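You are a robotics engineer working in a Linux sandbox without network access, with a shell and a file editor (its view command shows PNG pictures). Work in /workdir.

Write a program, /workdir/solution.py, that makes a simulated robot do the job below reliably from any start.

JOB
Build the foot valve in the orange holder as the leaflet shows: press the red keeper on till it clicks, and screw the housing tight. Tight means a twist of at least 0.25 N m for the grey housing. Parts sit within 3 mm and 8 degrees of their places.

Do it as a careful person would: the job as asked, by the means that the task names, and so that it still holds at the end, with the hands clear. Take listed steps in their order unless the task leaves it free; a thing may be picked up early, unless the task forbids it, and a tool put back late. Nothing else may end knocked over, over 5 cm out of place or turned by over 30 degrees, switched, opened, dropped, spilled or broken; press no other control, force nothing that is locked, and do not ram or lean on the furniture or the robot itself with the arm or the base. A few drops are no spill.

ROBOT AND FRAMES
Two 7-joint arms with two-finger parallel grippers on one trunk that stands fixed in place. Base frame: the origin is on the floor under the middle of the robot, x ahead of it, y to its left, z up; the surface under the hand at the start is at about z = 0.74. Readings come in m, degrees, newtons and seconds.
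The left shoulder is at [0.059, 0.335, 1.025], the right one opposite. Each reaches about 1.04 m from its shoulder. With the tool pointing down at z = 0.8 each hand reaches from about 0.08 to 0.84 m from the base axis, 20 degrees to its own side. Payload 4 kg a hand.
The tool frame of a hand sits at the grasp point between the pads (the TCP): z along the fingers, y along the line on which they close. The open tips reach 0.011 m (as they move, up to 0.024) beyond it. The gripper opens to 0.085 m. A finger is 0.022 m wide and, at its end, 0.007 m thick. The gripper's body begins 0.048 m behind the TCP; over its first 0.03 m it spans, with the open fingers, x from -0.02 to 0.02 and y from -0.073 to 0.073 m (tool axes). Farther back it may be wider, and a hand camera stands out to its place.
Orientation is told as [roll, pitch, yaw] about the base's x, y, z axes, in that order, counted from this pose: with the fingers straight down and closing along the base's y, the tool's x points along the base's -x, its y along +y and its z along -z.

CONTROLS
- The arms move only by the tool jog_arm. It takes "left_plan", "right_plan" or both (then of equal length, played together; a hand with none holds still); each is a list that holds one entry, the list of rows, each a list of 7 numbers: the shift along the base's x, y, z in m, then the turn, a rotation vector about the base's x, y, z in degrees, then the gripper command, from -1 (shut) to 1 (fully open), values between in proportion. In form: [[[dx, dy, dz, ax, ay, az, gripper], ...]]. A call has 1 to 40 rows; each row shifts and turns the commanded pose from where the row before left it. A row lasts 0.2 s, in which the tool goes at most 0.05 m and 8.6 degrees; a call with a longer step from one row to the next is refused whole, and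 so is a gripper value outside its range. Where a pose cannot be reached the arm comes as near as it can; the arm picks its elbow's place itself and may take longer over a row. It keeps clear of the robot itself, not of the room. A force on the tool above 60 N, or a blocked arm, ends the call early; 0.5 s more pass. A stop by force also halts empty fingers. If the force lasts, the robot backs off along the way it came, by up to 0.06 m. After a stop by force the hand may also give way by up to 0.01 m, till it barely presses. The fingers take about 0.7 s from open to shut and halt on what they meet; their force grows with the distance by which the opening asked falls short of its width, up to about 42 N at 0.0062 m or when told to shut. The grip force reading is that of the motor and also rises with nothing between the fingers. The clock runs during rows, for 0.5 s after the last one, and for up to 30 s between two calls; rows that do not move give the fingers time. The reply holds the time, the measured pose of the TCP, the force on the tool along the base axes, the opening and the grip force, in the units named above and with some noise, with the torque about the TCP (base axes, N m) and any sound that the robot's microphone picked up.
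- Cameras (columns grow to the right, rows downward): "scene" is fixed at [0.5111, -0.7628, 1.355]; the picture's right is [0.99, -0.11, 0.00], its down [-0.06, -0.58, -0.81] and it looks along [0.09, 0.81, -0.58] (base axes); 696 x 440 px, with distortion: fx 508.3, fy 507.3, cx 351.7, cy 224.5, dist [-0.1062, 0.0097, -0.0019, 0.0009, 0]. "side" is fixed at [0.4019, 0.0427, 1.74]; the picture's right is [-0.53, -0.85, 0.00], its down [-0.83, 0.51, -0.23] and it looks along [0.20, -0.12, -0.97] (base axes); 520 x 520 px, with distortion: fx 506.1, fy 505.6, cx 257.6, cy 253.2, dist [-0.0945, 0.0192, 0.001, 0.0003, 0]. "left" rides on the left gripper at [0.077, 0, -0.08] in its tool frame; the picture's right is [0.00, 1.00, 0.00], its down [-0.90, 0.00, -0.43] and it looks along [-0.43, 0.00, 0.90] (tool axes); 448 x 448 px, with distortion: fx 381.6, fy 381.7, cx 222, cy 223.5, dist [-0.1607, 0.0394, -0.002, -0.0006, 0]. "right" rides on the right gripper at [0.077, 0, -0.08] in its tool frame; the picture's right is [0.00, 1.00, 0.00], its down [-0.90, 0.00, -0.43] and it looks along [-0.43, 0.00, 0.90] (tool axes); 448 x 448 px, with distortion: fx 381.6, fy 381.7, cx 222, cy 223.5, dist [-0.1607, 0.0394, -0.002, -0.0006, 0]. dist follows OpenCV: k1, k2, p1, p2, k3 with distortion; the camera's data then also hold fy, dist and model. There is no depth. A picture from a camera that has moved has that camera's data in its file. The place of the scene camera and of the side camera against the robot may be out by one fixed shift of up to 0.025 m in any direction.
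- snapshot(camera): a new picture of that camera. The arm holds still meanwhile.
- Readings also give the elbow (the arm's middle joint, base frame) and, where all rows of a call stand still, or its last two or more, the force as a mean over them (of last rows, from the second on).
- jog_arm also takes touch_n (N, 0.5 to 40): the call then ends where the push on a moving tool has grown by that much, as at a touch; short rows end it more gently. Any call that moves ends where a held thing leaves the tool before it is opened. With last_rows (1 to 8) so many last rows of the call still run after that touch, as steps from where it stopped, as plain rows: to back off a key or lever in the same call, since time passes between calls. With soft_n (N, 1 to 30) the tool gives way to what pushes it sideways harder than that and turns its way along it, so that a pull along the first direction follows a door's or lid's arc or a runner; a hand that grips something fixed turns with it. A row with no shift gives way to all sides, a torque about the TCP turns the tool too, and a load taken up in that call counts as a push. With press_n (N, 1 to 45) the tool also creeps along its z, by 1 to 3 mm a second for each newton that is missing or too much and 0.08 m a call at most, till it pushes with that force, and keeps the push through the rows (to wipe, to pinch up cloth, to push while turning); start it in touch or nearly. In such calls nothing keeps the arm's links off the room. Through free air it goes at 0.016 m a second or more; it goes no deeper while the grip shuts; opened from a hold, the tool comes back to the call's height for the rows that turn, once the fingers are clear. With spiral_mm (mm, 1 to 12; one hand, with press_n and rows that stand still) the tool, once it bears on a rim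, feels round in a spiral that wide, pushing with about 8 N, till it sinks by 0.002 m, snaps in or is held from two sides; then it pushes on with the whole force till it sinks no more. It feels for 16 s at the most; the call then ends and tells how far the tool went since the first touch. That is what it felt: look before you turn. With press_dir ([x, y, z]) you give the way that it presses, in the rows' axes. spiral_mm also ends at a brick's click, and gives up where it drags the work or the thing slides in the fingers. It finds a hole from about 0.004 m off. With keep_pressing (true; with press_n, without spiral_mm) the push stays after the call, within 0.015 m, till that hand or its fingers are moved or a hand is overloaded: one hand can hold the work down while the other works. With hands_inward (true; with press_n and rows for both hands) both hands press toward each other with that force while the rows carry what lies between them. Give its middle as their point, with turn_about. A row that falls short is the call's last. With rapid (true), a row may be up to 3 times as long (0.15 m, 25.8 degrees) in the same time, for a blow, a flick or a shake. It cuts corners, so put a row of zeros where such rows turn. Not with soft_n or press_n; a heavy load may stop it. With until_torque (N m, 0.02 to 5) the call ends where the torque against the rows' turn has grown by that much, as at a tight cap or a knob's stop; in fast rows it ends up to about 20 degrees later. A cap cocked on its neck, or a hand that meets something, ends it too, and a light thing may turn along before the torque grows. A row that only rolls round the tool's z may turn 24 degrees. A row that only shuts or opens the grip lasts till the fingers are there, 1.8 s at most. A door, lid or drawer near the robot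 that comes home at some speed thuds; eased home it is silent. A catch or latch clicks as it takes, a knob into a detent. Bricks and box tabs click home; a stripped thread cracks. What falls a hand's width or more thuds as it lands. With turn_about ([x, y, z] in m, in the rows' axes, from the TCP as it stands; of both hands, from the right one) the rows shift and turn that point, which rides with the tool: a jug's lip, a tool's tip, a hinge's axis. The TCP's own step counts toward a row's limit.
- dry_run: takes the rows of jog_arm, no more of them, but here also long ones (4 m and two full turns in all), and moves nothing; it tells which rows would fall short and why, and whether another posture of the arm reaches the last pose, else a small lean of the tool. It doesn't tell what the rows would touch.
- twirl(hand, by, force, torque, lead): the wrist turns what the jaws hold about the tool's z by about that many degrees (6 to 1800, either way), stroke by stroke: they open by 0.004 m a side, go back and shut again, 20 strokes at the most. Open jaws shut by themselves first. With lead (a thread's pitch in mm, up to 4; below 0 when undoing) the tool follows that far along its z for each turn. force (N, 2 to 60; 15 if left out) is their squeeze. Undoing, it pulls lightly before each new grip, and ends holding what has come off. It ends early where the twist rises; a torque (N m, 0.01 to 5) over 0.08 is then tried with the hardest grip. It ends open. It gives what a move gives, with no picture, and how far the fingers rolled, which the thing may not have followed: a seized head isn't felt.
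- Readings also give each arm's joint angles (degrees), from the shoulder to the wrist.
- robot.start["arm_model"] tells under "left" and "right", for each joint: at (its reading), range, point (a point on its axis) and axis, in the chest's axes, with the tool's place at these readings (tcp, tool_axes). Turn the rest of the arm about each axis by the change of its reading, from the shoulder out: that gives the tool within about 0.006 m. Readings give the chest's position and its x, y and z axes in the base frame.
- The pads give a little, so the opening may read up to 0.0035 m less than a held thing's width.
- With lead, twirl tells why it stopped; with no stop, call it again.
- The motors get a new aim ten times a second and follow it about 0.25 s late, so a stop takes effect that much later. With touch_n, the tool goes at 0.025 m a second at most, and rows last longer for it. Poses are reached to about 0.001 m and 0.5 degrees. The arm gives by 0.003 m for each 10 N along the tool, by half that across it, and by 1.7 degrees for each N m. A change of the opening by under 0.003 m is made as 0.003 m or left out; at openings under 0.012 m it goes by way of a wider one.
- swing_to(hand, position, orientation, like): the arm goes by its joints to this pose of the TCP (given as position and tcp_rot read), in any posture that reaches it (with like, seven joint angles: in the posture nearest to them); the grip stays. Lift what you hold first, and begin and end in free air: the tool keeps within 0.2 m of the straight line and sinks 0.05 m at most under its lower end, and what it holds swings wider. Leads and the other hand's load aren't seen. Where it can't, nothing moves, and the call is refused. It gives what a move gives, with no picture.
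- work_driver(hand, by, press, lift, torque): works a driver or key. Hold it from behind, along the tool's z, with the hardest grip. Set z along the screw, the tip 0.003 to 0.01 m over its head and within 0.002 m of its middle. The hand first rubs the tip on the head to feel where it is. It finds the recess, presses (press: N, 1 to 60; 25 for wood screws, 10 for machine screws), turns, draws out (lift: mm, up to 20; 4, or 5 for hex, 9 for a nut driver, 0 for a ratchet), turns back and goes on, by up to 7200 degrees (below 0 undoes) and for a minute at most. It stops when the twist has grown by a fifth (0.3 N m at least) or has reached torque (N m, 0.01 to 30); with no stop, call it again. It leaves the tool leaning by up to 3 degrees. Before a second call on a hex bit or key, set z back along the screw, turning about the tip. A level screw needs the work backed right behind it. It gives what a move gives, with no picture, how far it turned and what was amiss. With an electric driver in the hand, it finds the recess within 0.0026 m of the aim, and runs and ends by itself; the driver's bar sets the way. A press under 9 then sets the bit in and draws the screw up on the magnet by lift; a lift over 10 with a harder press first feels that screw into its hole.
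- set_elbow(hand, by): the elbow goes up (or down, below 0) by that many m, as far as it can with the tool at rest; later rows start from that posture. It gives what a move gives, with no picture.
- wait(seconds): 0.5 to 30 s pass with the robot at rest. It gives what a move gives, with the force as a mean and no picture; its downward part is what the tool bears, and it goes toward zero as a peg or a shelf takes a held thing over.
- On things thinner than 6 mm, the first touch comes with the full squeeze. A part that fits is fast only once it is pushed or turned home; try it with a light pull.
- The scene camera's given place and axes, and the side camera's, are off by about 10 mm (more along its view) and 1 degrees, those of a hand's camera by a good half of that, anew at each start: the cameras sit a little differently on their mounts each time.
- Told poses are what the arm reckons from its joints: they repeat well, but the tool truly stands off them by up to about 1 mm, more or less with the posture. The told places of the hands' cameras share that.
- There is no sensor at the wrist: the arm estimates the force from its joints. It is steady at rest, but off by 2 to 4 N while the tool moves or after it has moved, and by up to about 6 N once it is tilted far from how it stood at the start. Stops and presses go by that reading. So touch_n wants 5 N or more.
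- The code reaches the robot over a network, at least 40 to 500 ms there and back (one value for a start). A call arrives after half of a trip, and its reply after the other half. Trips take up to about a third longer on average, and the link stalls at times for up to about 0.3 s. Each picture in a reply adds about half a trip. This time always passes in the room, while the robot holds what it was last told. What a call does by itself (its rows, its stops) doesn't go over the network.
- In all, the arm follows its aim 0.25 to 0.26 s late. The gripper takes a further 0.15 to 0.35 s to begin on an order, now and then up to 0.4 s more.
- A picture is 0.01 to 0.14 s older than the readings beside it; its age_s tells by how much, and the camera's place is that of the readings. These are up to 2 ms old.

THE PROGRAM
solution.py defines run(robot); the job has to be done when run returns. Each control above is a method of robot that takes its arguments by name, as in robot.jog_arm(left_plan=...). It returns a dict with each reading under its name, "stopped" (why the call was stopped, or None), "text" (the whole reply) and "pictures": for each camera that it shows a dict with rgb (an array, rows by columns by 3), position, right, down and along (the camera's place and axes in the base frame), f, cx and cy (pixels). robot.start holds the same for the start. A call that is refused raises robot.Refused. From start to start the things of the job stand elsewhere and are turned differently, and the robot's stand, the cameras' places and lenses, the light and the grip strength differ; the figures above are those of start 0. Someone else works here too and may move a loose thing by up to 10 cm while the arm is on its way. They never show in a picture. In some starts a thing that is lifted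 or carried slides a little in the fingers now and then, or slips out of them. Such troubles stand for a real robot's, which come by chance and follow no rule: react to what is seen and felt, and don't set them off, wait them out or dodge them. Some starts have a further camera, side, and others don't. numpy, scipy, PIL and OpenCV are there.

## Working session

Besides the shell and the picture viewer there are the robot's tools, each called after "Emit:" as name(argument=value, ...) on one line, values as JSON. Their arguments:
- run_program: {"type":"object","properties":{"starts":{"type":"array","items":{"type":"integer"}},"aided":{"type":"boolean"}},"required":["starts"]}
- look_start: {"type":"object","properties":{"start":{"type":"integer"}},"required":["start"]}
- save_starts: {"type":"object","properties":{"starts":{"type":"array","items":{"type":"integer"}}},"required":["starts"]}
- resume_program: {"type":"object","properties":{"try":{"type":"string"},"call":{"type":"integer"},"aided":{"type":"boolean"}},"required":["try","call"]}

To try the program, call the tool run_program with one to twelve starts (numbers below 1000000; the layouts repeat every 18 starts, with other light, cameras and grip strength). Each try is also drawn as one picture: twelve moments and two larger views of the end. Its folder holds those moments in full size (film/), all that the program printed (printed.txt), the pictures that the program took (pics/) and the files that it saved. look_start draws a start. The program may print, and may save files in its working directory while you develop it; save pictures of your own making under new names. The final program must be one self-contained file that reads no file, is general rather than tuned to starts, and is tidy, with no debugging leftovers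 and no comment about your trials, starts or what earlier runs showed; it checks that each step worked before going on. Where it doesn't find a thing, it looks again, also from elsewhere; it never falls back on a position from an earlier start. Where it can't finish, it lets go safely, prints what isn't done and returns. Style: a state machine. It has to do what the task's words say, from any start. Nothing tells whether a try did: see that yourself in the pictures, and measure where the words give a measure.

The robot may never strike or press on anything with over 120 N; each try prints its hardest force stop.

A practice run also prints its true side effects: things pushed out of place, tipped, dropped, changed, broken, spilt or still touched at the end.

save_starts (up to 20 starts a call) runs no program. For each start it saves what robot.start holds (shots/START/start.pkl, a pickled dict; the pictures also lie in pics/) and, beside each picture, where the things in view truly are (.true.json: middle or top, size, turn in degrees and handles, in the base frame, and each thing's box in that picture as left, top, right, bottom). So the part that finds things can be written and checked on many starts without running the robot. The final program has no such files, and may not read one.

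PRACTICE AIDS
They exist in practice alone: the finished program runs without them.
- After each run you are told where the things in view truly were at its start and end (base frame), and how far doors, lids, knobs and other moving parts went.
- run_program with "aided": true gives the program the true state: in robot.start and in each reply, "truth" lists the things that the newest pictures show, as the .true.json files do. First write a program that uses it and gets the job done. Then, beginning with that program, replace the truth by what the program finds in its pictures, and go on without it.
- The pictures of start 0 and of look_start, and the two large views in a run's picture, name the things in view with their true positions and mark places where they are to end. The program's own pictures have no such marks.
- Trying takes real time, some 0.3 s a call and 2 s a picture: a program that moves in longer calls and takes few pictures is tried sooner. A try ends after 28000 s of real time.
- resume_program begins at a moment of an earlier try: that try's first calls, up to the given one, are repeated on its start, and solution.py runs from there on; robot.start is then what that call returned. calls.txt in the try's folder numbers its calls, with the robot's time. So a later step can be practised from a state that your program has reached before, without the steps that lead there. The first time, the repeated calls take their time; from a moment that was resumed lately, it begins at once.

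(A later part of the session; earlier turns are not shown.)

View /tmp/m0.png

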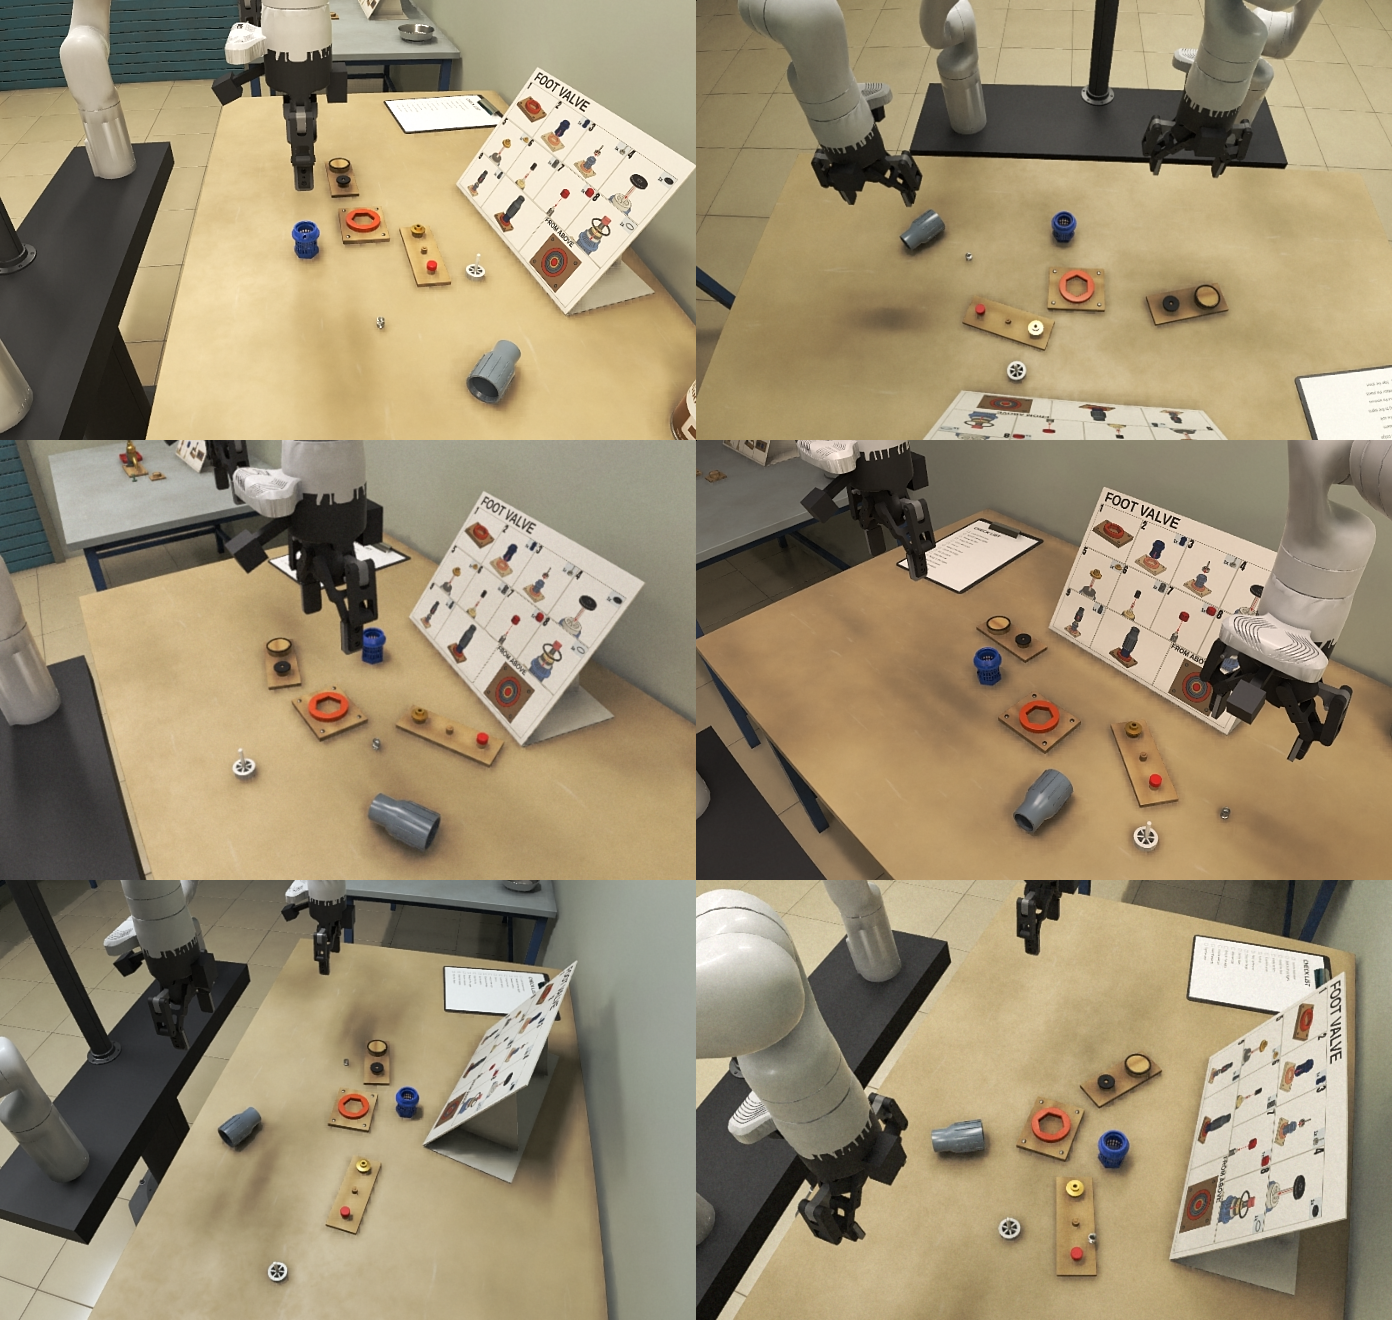

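View /tmp/m1.png

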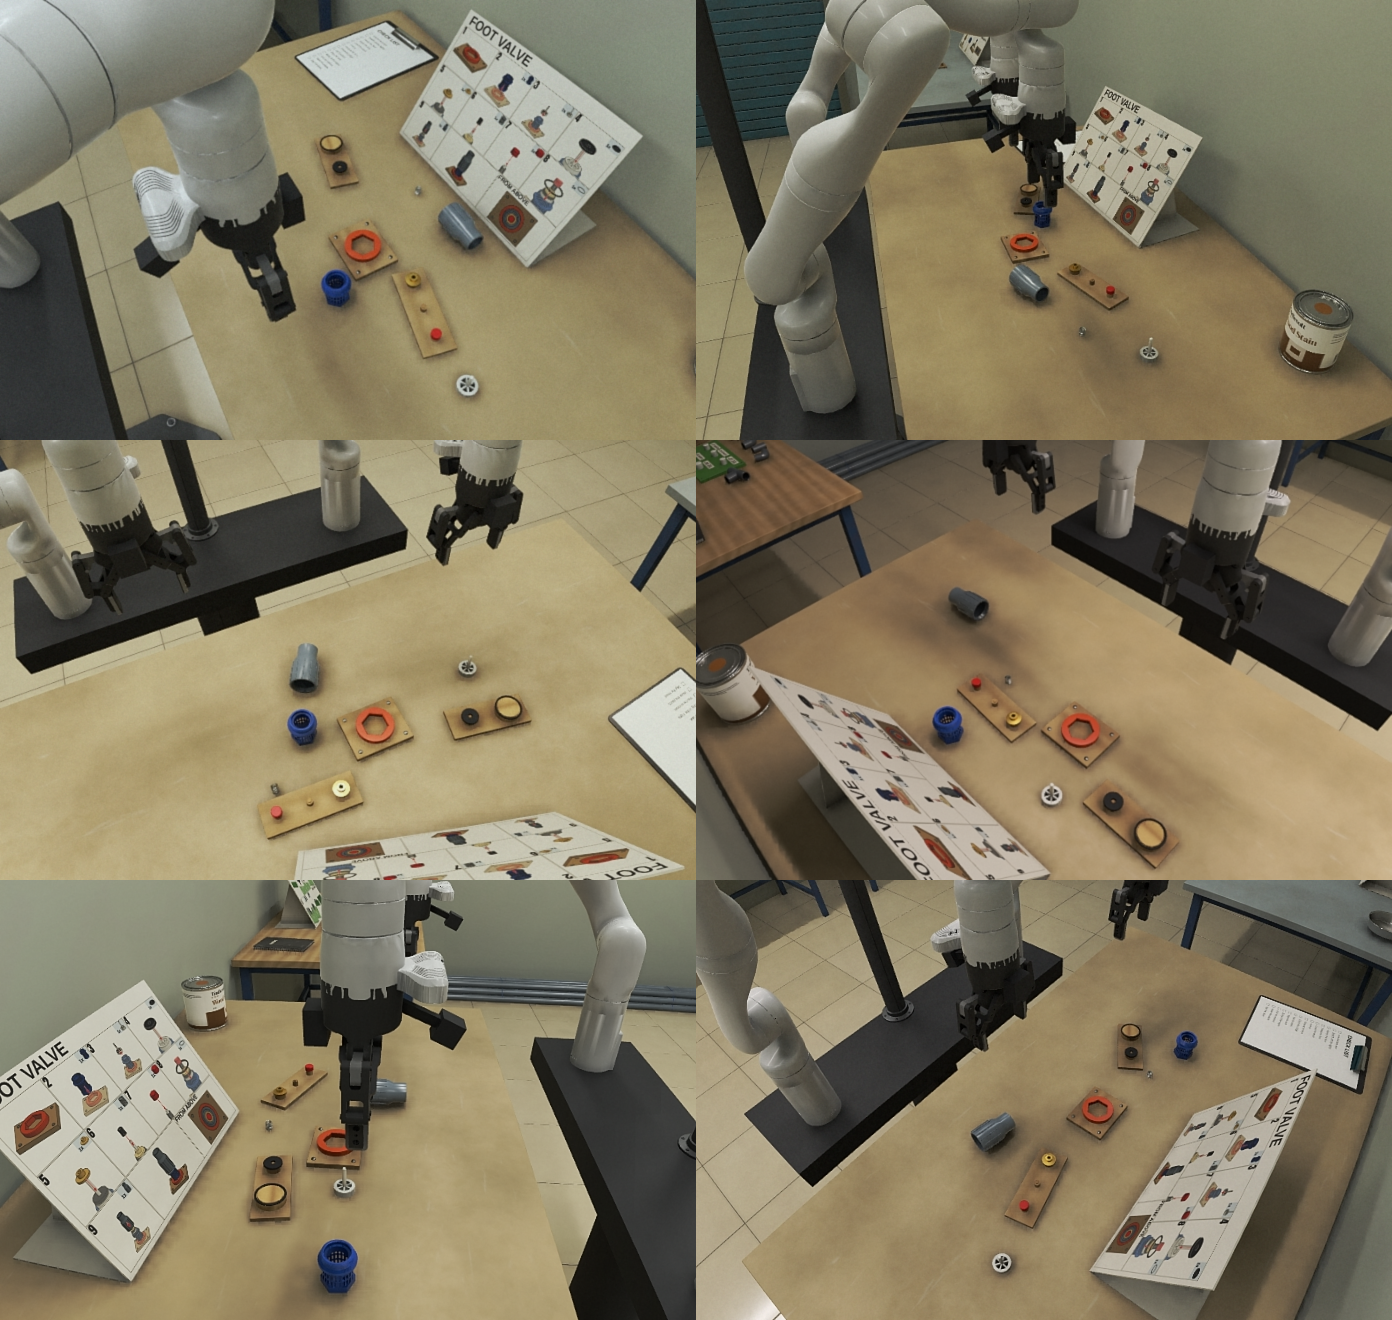

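View /tmp/m2.png

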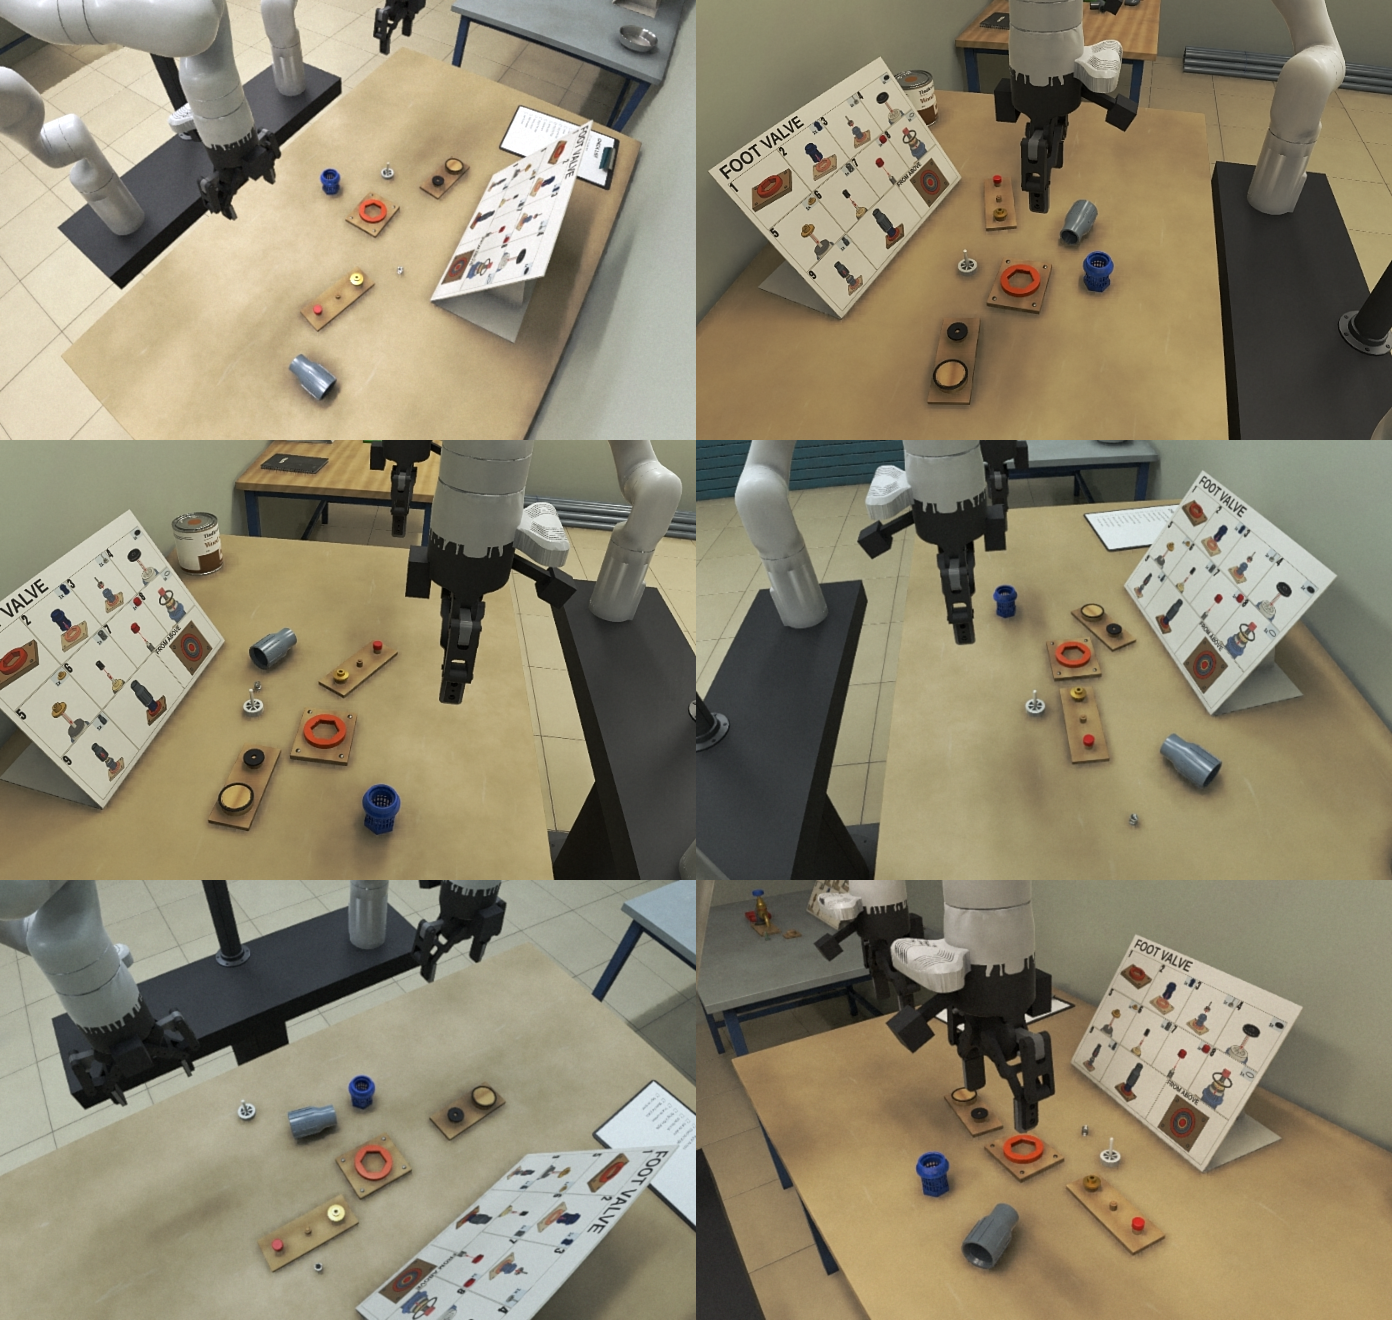

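```bash
mkdir -p /workdir/dev; cd /workdir; cat > dev/base.py <<'EOF'
import math, numpy as np, cv2, pickle
from scipy.spatial.transform import Rotation as Rot
R0 = np.diag([-1.0, 1.0, -1.0])
def rot_of(rpy): return Rot.from_euler('xyz', rpy, degrees=True).as_matrix() @ R0
def rpy_of(R): return Rot.from_matrix(R @ R0).as_euler('xyz', degrees=True)
class Arm:
    def __init__(s, robot, name, reply):
        s.robot, s.name = robot, name
        s.grip = min(1.0, reply[name+'_grip_width']/0.085*2-1)
        s.read(reply)
    def read(s, r):
        s.r = r
        s.p = np.array(r[s.name+'_position']); s.R = rot_of(r[s.name+'_tcp_rot'])
        s.w = r[s.name+'_grip_width']; s.f = np.array(r[s.name+'_ft_force'])
    def jog(s, rows, **kw):
        r = s.robot.jog_arm(**{s.name+'_plan': [[[float(v) for v in row] for row in rows]]}, **kw)
        s.read(r); return r
    def goto(s, p, R=None, grip=None, step=0.04, astep=8, rest=1, **kw):
        if grip is not None: s.grip = grip
        d = np.array(p) - s.p
        a = np.zeros(3) if R is None else Rot.from_matrix(R @ s.R.T).as_rotvec(degrees=True)
        n = max(1, math.ceil(np.linalg.norm(d)/step), math.ceil(np.linalg.norm(a)/astep))
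        rows = [[*(d/n), *(a/n), s.grip]]*n + [[0]*6+[s.grip]]*rest
        for i in range(0,len(rows),40):
            r = s.jog(rows[i:i+40], **kw)
            if r['stopped']: print('STOP', r['stopped']); break
        return r
    def cam_at(s, target, dist, R):
        along = R @ np.array([-0.43, 0, 0.903])
        return np.array(target) - dist*along - R @ np.array([0.077, 0, -0.08])
EOF
cat dev/base.py > solution.py; cat >> solution.py <<'EOF'
def run(robot):
    L = Arm(robot,'left',robot.start); A = Arm(robot,'right',robot.start)
    print(robot.start.get('truth'))
    L.goto([0.4,0.45,1.05])
    R = rot_of([0,-32,0])
    c = np.array([0.855,0.003,0.873]); up = np.array([0.57,0,0.82])
    A.goto(A.cam_at(c,0.40,R),R); r=robot.snapshot(camera='right'); print(r['text']); print(r.keys(), r['pictures'].keys(), A.r['pictures'].keys()); print(A.r['text'])
    for v in (0.075,-0.015,-0.10):
        for y in (0.15,0.05,-0.05,-0.15):
            t = c+up*v+np.array([y*0.035,y,0])
            A.goto(A.cam_at(t,0.17,R),R); r=robot.snapshot(camera='right')
EOF
```

```text
(no output)
```

Emit:
run_program(starts=[3], aided=true)

```text
start 3: the program ran to its end; ended at 27 s after 27 calls; force stops 0; side effects: none; picture: runs/002_start3/film.png
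truly, at the start (base frame, m): blue strainer middle [0.586, 0.196, 0.769], turned -28.0 degrees; stemmed seat middle [0.503, -0.214, 0.764], turned 127.0 degrees; rubber disc middle [0.694, 0.212, 0.761], turned -93.0 degrees; brass flange middle [0.65, -0.085, 0.764], turned -127.0 degrees; steel spring middle [0.615, -0.278, 0.747], turned 53.0 degrees; black o-ring middle [0.698, 0.287, 0.761], turned -93.0 degrees; red keeper middle [0.584, -0.173, 0.764], turned -127.0 degrees; grey housing middle [0.442, -0.075, 0.766], turned -173.0 degrees; long bobbin strip middle [0.617, -0.129, 0.751], turned -127.0 degrees; short bobbin strip middle [0.696, 0.25, 0.751], turned -93.0 degrees; foot valve leaflet middle [0.86, 0.003, 0.873], turned -92.0 degrees
truly, at the end (base frame, m): blue strainer middle [0.586, 0.196, 0.769], turned -28.0 degrees; stemmed seat middle [0.503, -0.214, 0.764], turned 127.0 degrees; rubber disc middle [0.694, 0.212, 0.761], turned -93.0 degrees; brass flange middle [0.65, -0.085, 0.764], turned -127.0 degrees; steel spring middle [0.615, -0.278, 0.747], turned 53.0 degrees; black o-ring middle [0.698, 0.287, 0.761], turned -93.0 degrees; red keeper middle [0.584, -0.173, 0.764], turned -127.0 degrees; grey housing middle [0.442, -0.075, 0.766], turned -173.0 degrees; long bobbin strip middle [0.617, -0.129, 0.751], turned -127.0 degrees; foot valve leaflet middle [0.86, 0.003, 0.873], turned -92.0 degrees; wood stain tin middle [0.978, -0.47, 0.799], turned -90.0 degrees; short bobbin strip middle [0.696, 0.25, 0.751], turned -93.0 degrees
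[{'name': 'blue strainer', 'centre': [0.586, 0.196, 0.769], 'size': [0.049, 0.049, 0.058], 'yaw': -28.0, 'tilt': 0, 'foot_top_z': [0.74, 0.798]}, {'name': 'stemmed seat', 'centre': [0.503, -0.214, 0.764], 'size': [0.033, 0.033, 0.048], 'yaw': 127.0, 'tilt': 0, 'foot_top_z': [0.74, 0.788]}, {'name': 'rubber disc', 'centre': [0.694, 0.212, 0.761], 'size': [0.031, 0.031, 0.005], 'yaw': -93.0, 'tilt': 0, 'foot_top_z': [0.759, 0.764]}, {'name': 'brass flange', 'centre': [0.65, -0.085, 0.764], 'size': [0.027, 0.027, 0.01], 'yaw': -127.0, 'tilt': 0, 'foot_top_z': [0.759, 0.769]}, {'name': 'steel spring', 'centre': [0.615, -0.278, 0.747], 'size': [0.012, 0.012, 0.015], 'yaw': 53.0, 'tilt': 0, 'foot_top_z': [0.74, 0.755]}, {'name': 'black o-ring', 'centre': [0.698, 0.287, 0.761], 'size': [0.048, 0.048, 0.004], 'yaw': -93.0, 'tilt': 0, 'foot_top_z': [0.759, 0.762]}, {'name': 'red keeper', 'centre': [0.584, -0.173, 0.764], 'size': [0.017, 0.017, 0.01], 'yaw': -127.0, 'tilt': 0, 'foot_top_z': [0.759, 0.769]}, {'name': 'grey housing', 'centre': [0.442, -0.075, 0.766], 'size': [0.051, 0.051, 0.085], 'yaw': -173.0, 'tilt': 90, 'foot_top_z': [0.74, 0.791]}, {'name': 'long bobbin strip', 'centre': [0.617, -0.129, 0.751], 'size': [0.165, 0.06, 0.022], 'yaw': -127.0, 'tilt': 0, 'foot_top_z': [0.74, 0.762]}, {'name': 'short bobbin strip', 'centre': [0.696, 0.25, 0.751], 'size': [0.15, 0.06, 0.022], 'yaw': -93.0, 'tilt': 0, 'foot_top_z': [0.74, 0.762]}, {'name': 'foot valve leaflet', 'centre': [0.86, 0.003, 0.873], 'size': [0.42, 0.193, 0.265], 'yaw': -92.0, 'tilt': 0, 'foot_top_z': [0.74, 1.005]}]
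taken
dict_keys(['stopped', 'text', 'taken', 'truth', 'pictures']) dict_keys(['right']) dict_keys([])
time: 5.3
left_position: [0.3998, 0.4499, 1.0502]
left_tcp_rot: [0.0, 0.0, 0.1]
left_ft_force: [0.5, 1.3, -1.7]
left_wrist_torque: [-0.42, -0.07, 0.03]
left_grip_width: 0.0852
left_finger_force: 0.2
left_joint angles: [-74.1, 22.2, -75.4, 95.8, 21.9, 79.1, 175.4]
left_elbow: [0.092, 0.4801, 1.417]
right_position: [0.6254, 0.0034, 1.0613]
right_tcp_rot: [0.0, -32.0, -0.1]
right_ft_force: [2.2, 1.7, -0.8]
right_wrist_torque: [-0.19, 0.26, -0.1]
right_grip_width: 0.0852
right_finger_force: 0.1
right_joint angles: [14.1, 39.2, -51.0, 69.8, 59.3, 70.0, 111.8]
right_elbow: [0.3159, -0.2741, 1.3541]
right joints allow a turn about the tool's z of: [360.0, -70.0]
chest position: [0.0002, -0.0001, 1.0247]
chest axes: [[1.0, 0.0001, 0.0], [-0.0001, 1.0, 0.0], [0.0, 0.0, 1.0]]
```

```bash
cd /workdir; ls -R runs | head -80; cat runs/002_start3/calls.txt | head; cat > dev/mont.py <<'EOF'
import sys,cv2,numpy as np,glob
out=sys.argv[1]; cols=int(sys.argv[2]); sc=float(sys.argv[3]); fs=sys.argv[4:]
ims=[]
for f in fs:
    i=cv2.imread(f); i=cv2.resize(i,None,fx=sc,fy=sc,interpolation=cv2.INTER_CUBIC if sc>1 else cv2.INTER_AREA)
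    cv2.putText(i,f.split('/')[-1][:-4],(3,12),0,0.4,(0,0,255),1); ims.append(i)
H=max(i.shape[0] for i in ims); W=max(i.shape[1] for i in ims)
rows=(len(ims)+cols-1)//cols
M=np.zeros((rows*H,cols*W,3),np.uint8)
for k,i in enumerate(ims): M[k//cols*H:k//cols*H+i.shape[0],k%cols*W:k%cols*W+i.shape[1]]=i
cv2.imwrite(out,M)
EOF
python3 dev/mont.py /tmp/a.png 4 1 $(ls runs/002_start3/pics/*right.png | tail -12)
```

```text
runs:
002_start3

runs/002_start3:
calls.txt
film
film.png
pics
printed.txt
solution.py

runs/002_start3/film:
00_0s.png
01_0s.png
02_5s.png
03_5s.png
04_11s.png
05_11s.png
06_16s.png
07_16s.png
08_22s.png
09_22s.png
10_27s.png
11_27s.png

runs/002_start3/pics:
000_left.json
000_left.png
000_right.json
000_right.png
000_scene.json
000_scene.png
000_side.json
000_side.png
004_right.json
004_right.png
006_right.json
006_right.png
008_right.json
008_right.png
011_right.json
011_right.png
013_right.json
013_right.png
015_right.json
015_right.png
018_right.json
018_right.png
020_right.json
020_right.png
022_right.json
022_right.png
025_right.json
025_right.png
027_right.json
027_right.png
029_right.json
029_right.png
031_right.json
031_right.png
1 2.8 s jog_arm
2 5.3 s jog_arm
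3 5.4 s snapshot
4 7.7 s jog_arm
5 7.8 s snapshot
6 8.7 s jog_arm
7 8.8 s snapshot
8 10.7 s jog_arm
9 10.8 s snapshot
10 12.6 s jog_arm
```

View /tmp/a.png

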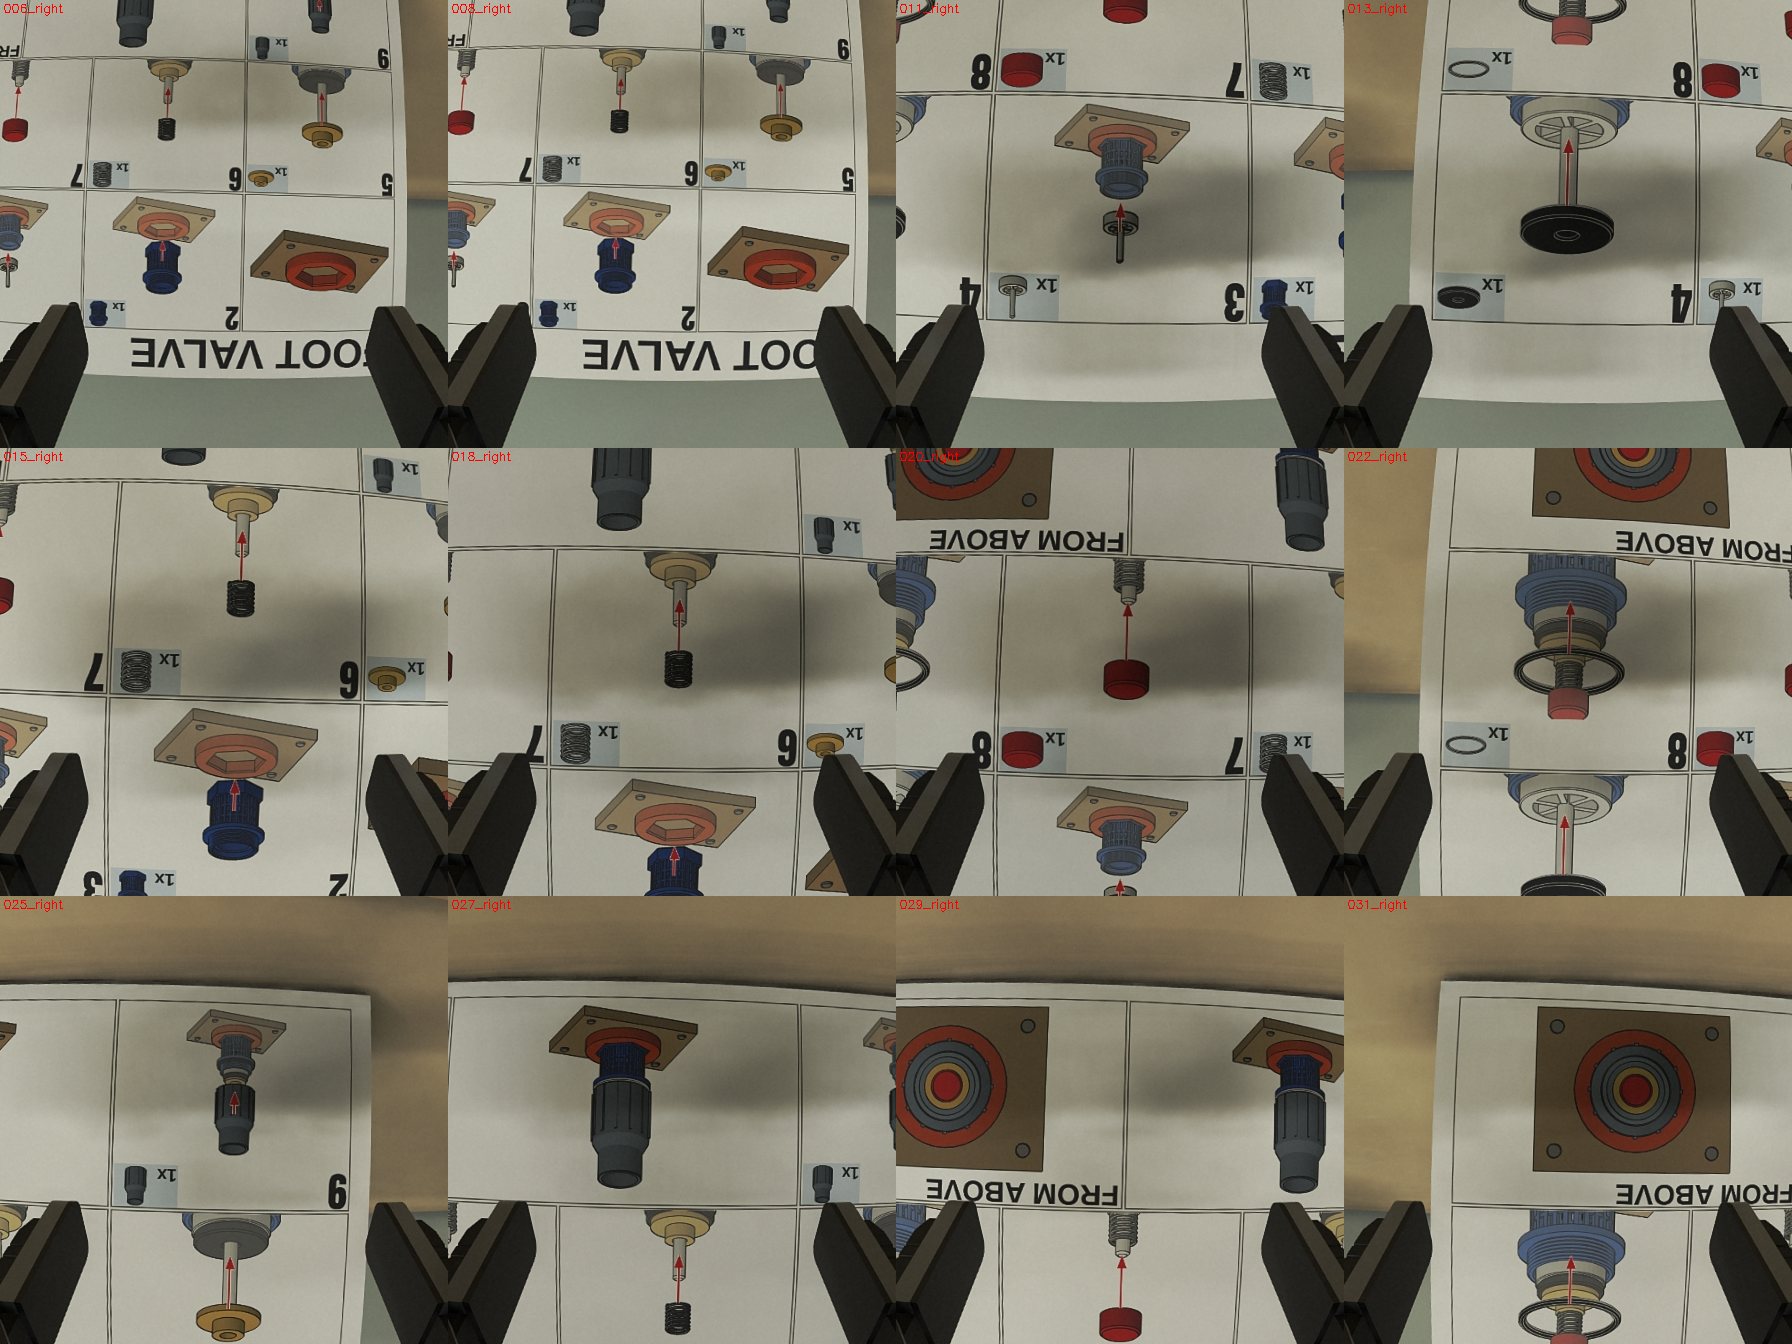

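```bash
cd /workdir; python3 -c "
import cv2,numpy as np
P='runs/002_start3/pics/'
def c(n,x0,y0,s=220):
    i=cv2.imread(P+n+'_right.png')[y0:y0+s,x0:x0+s][::-1,::-1]
    return cv2.resize(i,(550,550),interpolation=cv2.INTER_CUBIC)
cv2.imwrite('/tmp/a.png',np.vstack([np.hstack([c('015',120,228),c('011',115,80),c('013',115,70)]),np.hstack([c('022',115,80),c('025',130,80),c('027',60,90)])]))
"
cat dev/base.py > solution.py; cat >> solution.py <<'EOF'
def run(robot):
    L = Arm(robot,'left',robot.start); A = Arm(robot,'right',robot.start)
    T={t['name']:t for t in robot.start['truth']}
    log=[]
    def look(arm,name,c,views):
        for (pitch,yaw,d) in views:
            R=rot_of([0,pitch,yaw])
            p=arm.cam_at(c,d,R)
            arm.goto([p[0],p[1],max(p[2],0.88)],R); arm.goto(p,R); r=robot.snapshot(camera=arm.name)
            print(name,pitch,yaw,d,arm.p,arm.r[arm.name+'_joint angles'])
            log.append((name,r['pictures'][arm.name],arm.p,arm.R))
            arm.goto([p[0],p[1],max(p[2],0.9)],R)
    V=[(25,0,0.15),(-25,0,0.15)]
    look(L,'strainer',T['blue strainer']['centre'],V+[(-45,-60,0.16)])
    look(L,'disc',T['rubber disc']['centre'],[(25,0,0.14),(-35,60,0.14)])
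    look(L,'oring',T['black o-ring']['centre'],[(25,0,0.14),(-35,0,0.14)])
    L.goto([0.4,0.45,1.05],R0)
    look(A,'holder',[0.575,0.04,0.76],[(25,0,0.15),(-25,0,0.15)])
    look(A,'flange',T['brass flange']['centre'],[(25,0,0.14),(-35,30,0.14)])
    look(A,'keeper',T['red keeper']['centre'],[(25,0,0.14),(-35,30,0.14)])
    look(A,'spring',T['steel spring']['centre'],[(25,0,0.14),(-35,30,0.15)])
    look(A,'seat',T['stemmed seat']['centre'],[(25,0,0.15),(-35,30,0.15)])
    look(A,'housing',T['grey housing']['centre'],[(25,0,0.17),(-35,0,0.18)])
    pickle.dump(log,open('look.pkl','wb'))
EOF
```

```text
(no output)
```

Emit:
run_program(starts=[3], aided=true)

```text
start 3: the program ran to its end; ended at 110 s after 77 calls; force stops 0; side effects: none; picture: runs/003_start3/film.png
truly, at the start (base frame, m): blue strainer middle [0.586, 0.196, 0.769], turned -28.0 degrees; stemmed seat middle [0.503, -0.214, 0.764], turned 127.0 degrees; rubber disc middle [0.694, 0.212, 0.761], turned -93.0 degrees; brass flange middle [0.65, -0.085, 0.764], turned -127.0 degrees; steel spring middle [0.615, -0.278, 0.747], turned 53.0 degrees; black o-ring middle [0.698, 0.287, 0.761], turned -93.0 degrees; red keeper middle [0.584, -0.173, 0.764], turned -127.0 degrees; grey housing middle [0.442, -0.075, 0.766], turned -173.0 degrees; long bobbin strip middle [0.617, -0.129, 0.751], turned -127.0 degrees; short bobbin strip middle [0.696, 0.25, 0.751], turned -93.0 degrees; foot valve leaflet middle [0.86, 0.003, 0.873], turned -92.0 degrees
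truly, at the end (base frame, m): blue strainer middle [0.586, 0.196, 0.769], turned -28.0 degrees; stemmed seat middle [0.503, -0.214, 0.764], turned 127.0 degrees; rubber disc middle [0.694, 0.212, 0.761], turned -93.0 degrees; brass flange middle [0.65, -0.085, 0.764], turned -127.0 degrees; steel spring middle [0.615, -0.278, 0.747], turned 53.0 degrees; black o-ring middle [0.698, 0.287, 0.761], turned -93.0 degrees; red keeper middle [0.584, -0.173, 0.764], turned -127.0 degrees; grey housing middle [0.442, -0.075, 0.766], turned -173.0 degrees; long bobbin strip middle [0.617, -0.129, 0.751], turned -127.0 degrees
strainer 25 0 0.15 [0.6202 0.1963 0.8137] [4.8, 73.6, -28.6, 30.2, 19.6, 103.7, 160.7]
strainer -25 0 0.15 [0.5732 0.1957 0.8239] [8.2, 36.0, -15.8, 113.0, 66.9, 18.9, 99.2]
strainer -45 -60 0.16 [0.5672 0.2306 0.8754] [-51.2, 97.5, -110.6, 113.2, 91.5, 68.0, 175.8]
disc 25 0 0.14 [0.698  0.2161 0.8774] [6.3, 78.9, -88.9, 5.6, 81.6, 113.6, 176.1]
disc -35 60 0.14 [0.687  0.2006 0.8079] [2.9, 74.0, -63.8, 67.4, 93.0, 93.6, 54.0]
oring 25 0 0.14 [0.7174 0.2637 0.8808] [6.0, 78.0, -77.5, 3.6, 78.8, 111.7, 154.5]
oring -35 0 0.14 [0.6847 0.2866 0.8082] [-34.9, 80.9, -84.4, 104.2, 116.6, 71.6, 103.7]
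holder 25 0 0.15 [ 0.5991 -0.021   0.8971] [24.2, 76.5, -46.7, 5.0, 35.4, 117.7, 148.5]
holder -25 0 0.15 [0.5633 0.0402 0.8157] [28.2, 49.9, -28.8, 88.0, 62.8, 44.7, 89.2]
flange 25 0 0.14 [ 0.6545 -0.0574  0.8812] [21.9, 78.1, -66.8, 2.2, 60.5, 112.8, 154.5]
flange -35 30 0.14 [ 0.6391 -0.0909  0.8111] [-17.9, 66.2, -66.9, 103.9, 106.7, 43.9, 111.3]
keeper 25 0 0.14 [ 0.6184 -0.1739  0.7992] [1.4, 81.0, -65.5, 30.2, 51.8, 107.6, 149.5]
keeper -35 30 0.14 [ 0.5735 -0.1787  0.811 ] [-24.4, 50.7, -50.7, 121.1, 124.1, 25.5, 87.9]
spring 25 0 0.14 [ 0.6497 -0.2787  0.7827] [0.4, 79.7, -26.2, 19.9, 22.2, 107.0, 170.7]
spring -35 30 0.15 [ 0.5966 -0.2893  0.7989] [-17.1, 41.5, -13.7, 118.0, 61.8, -13.8, 154.8]
seat 25 0 0.15 [ 0.5373 -0.2149  0.8084] [-9.2, 66.1, -48.8, 64.1, 32.6, 88.8, 145.3]
seat -35 30 0.15 [ 0.4852 -0.2244  0.8167] [13.4, 32.5, 13.6, 139.4, 44.5, -32.1, 159.6]
housing 25 0 0.17 [ 0.4765 -0.0748  0.8313] [7.0, 59.6, -40.0, 67.9, 19.1, 82.5, 137.0]
housing -35 0 0.18 [ 0.3944 -0.0749  0.8337] [60.2, 30.0, 2.7, 133.5, 96.5, 28.0, 29.6]
```

View /tmp/a.png

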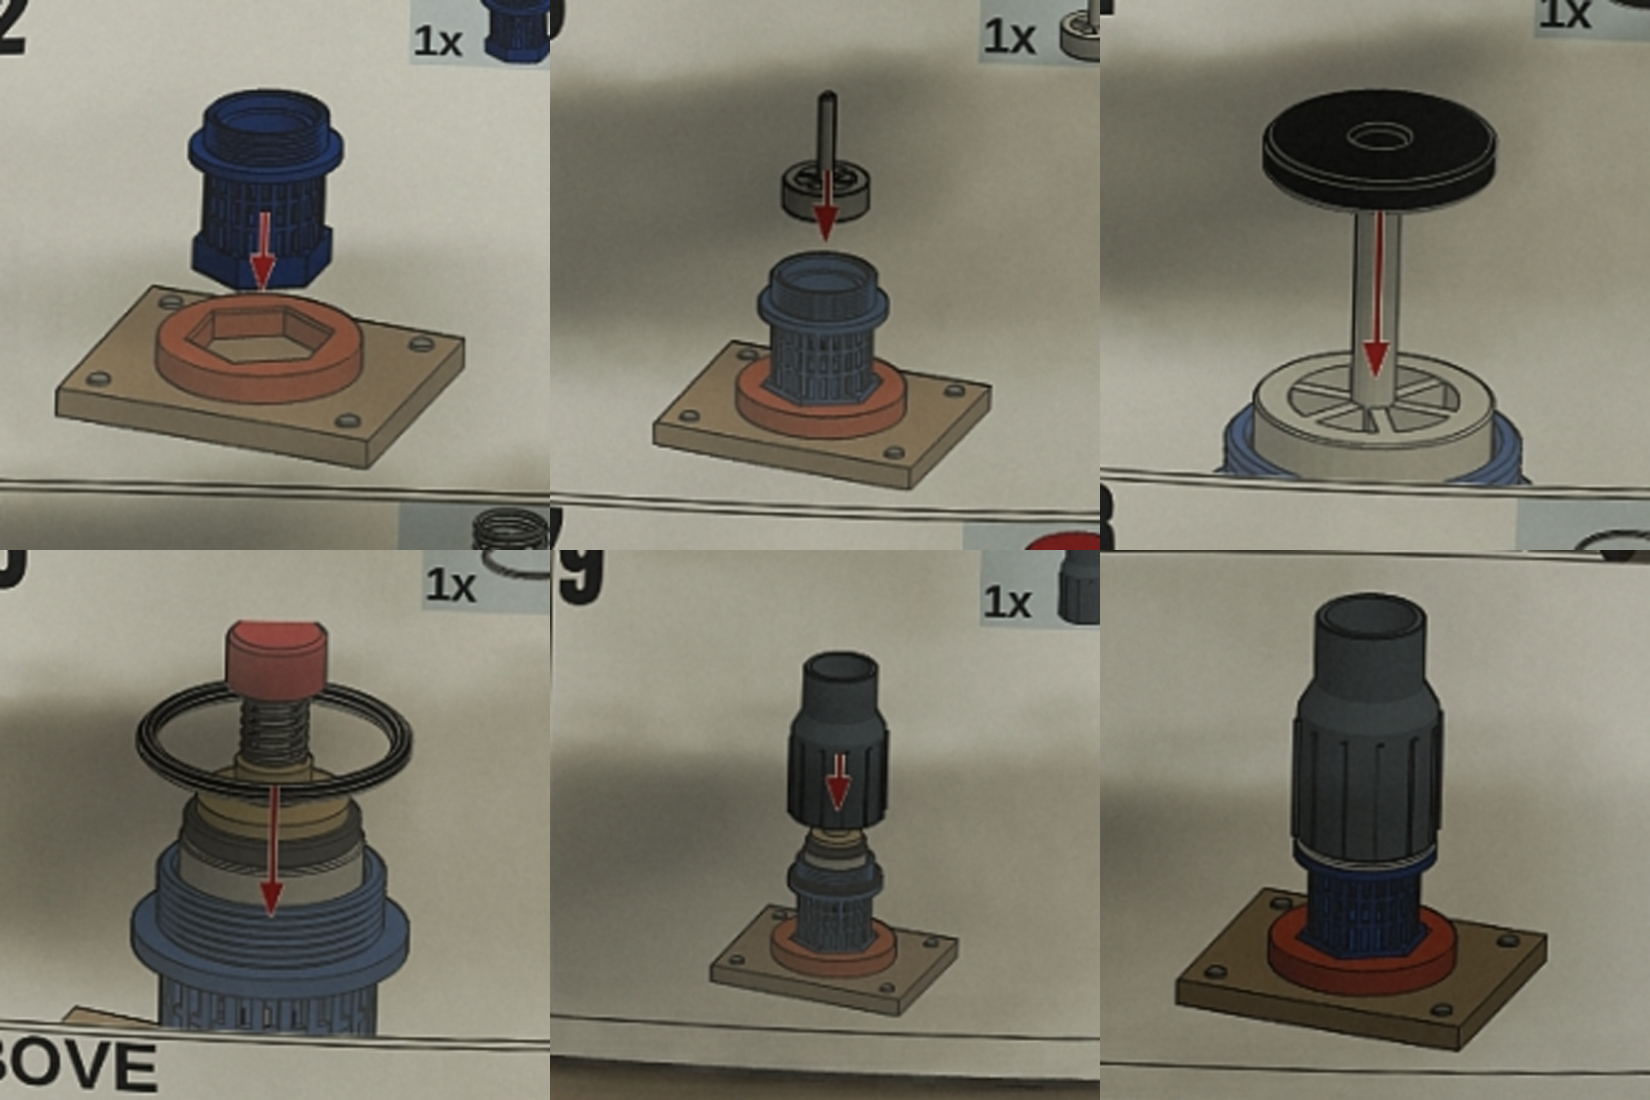

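```bash
cd /workdir; ls runs/003_start3 . ; python3 dev/mont.py /tmp/a.png 4 1 $(ls runs/003_start3/pics/*.png | grep -v 000_ | head -12); python3 dev/mont.py /tmp/b.png 4 1 $(ls runs/003_start3/pics/*.png | grep -v 000_ | tail -7)
```

```text
.:
dev
pics
runs
shots
solution.py
start0

runs/003_start3:
calls.txt
film
film.png
look.pkl
pics
printed.txt
solution.py
```

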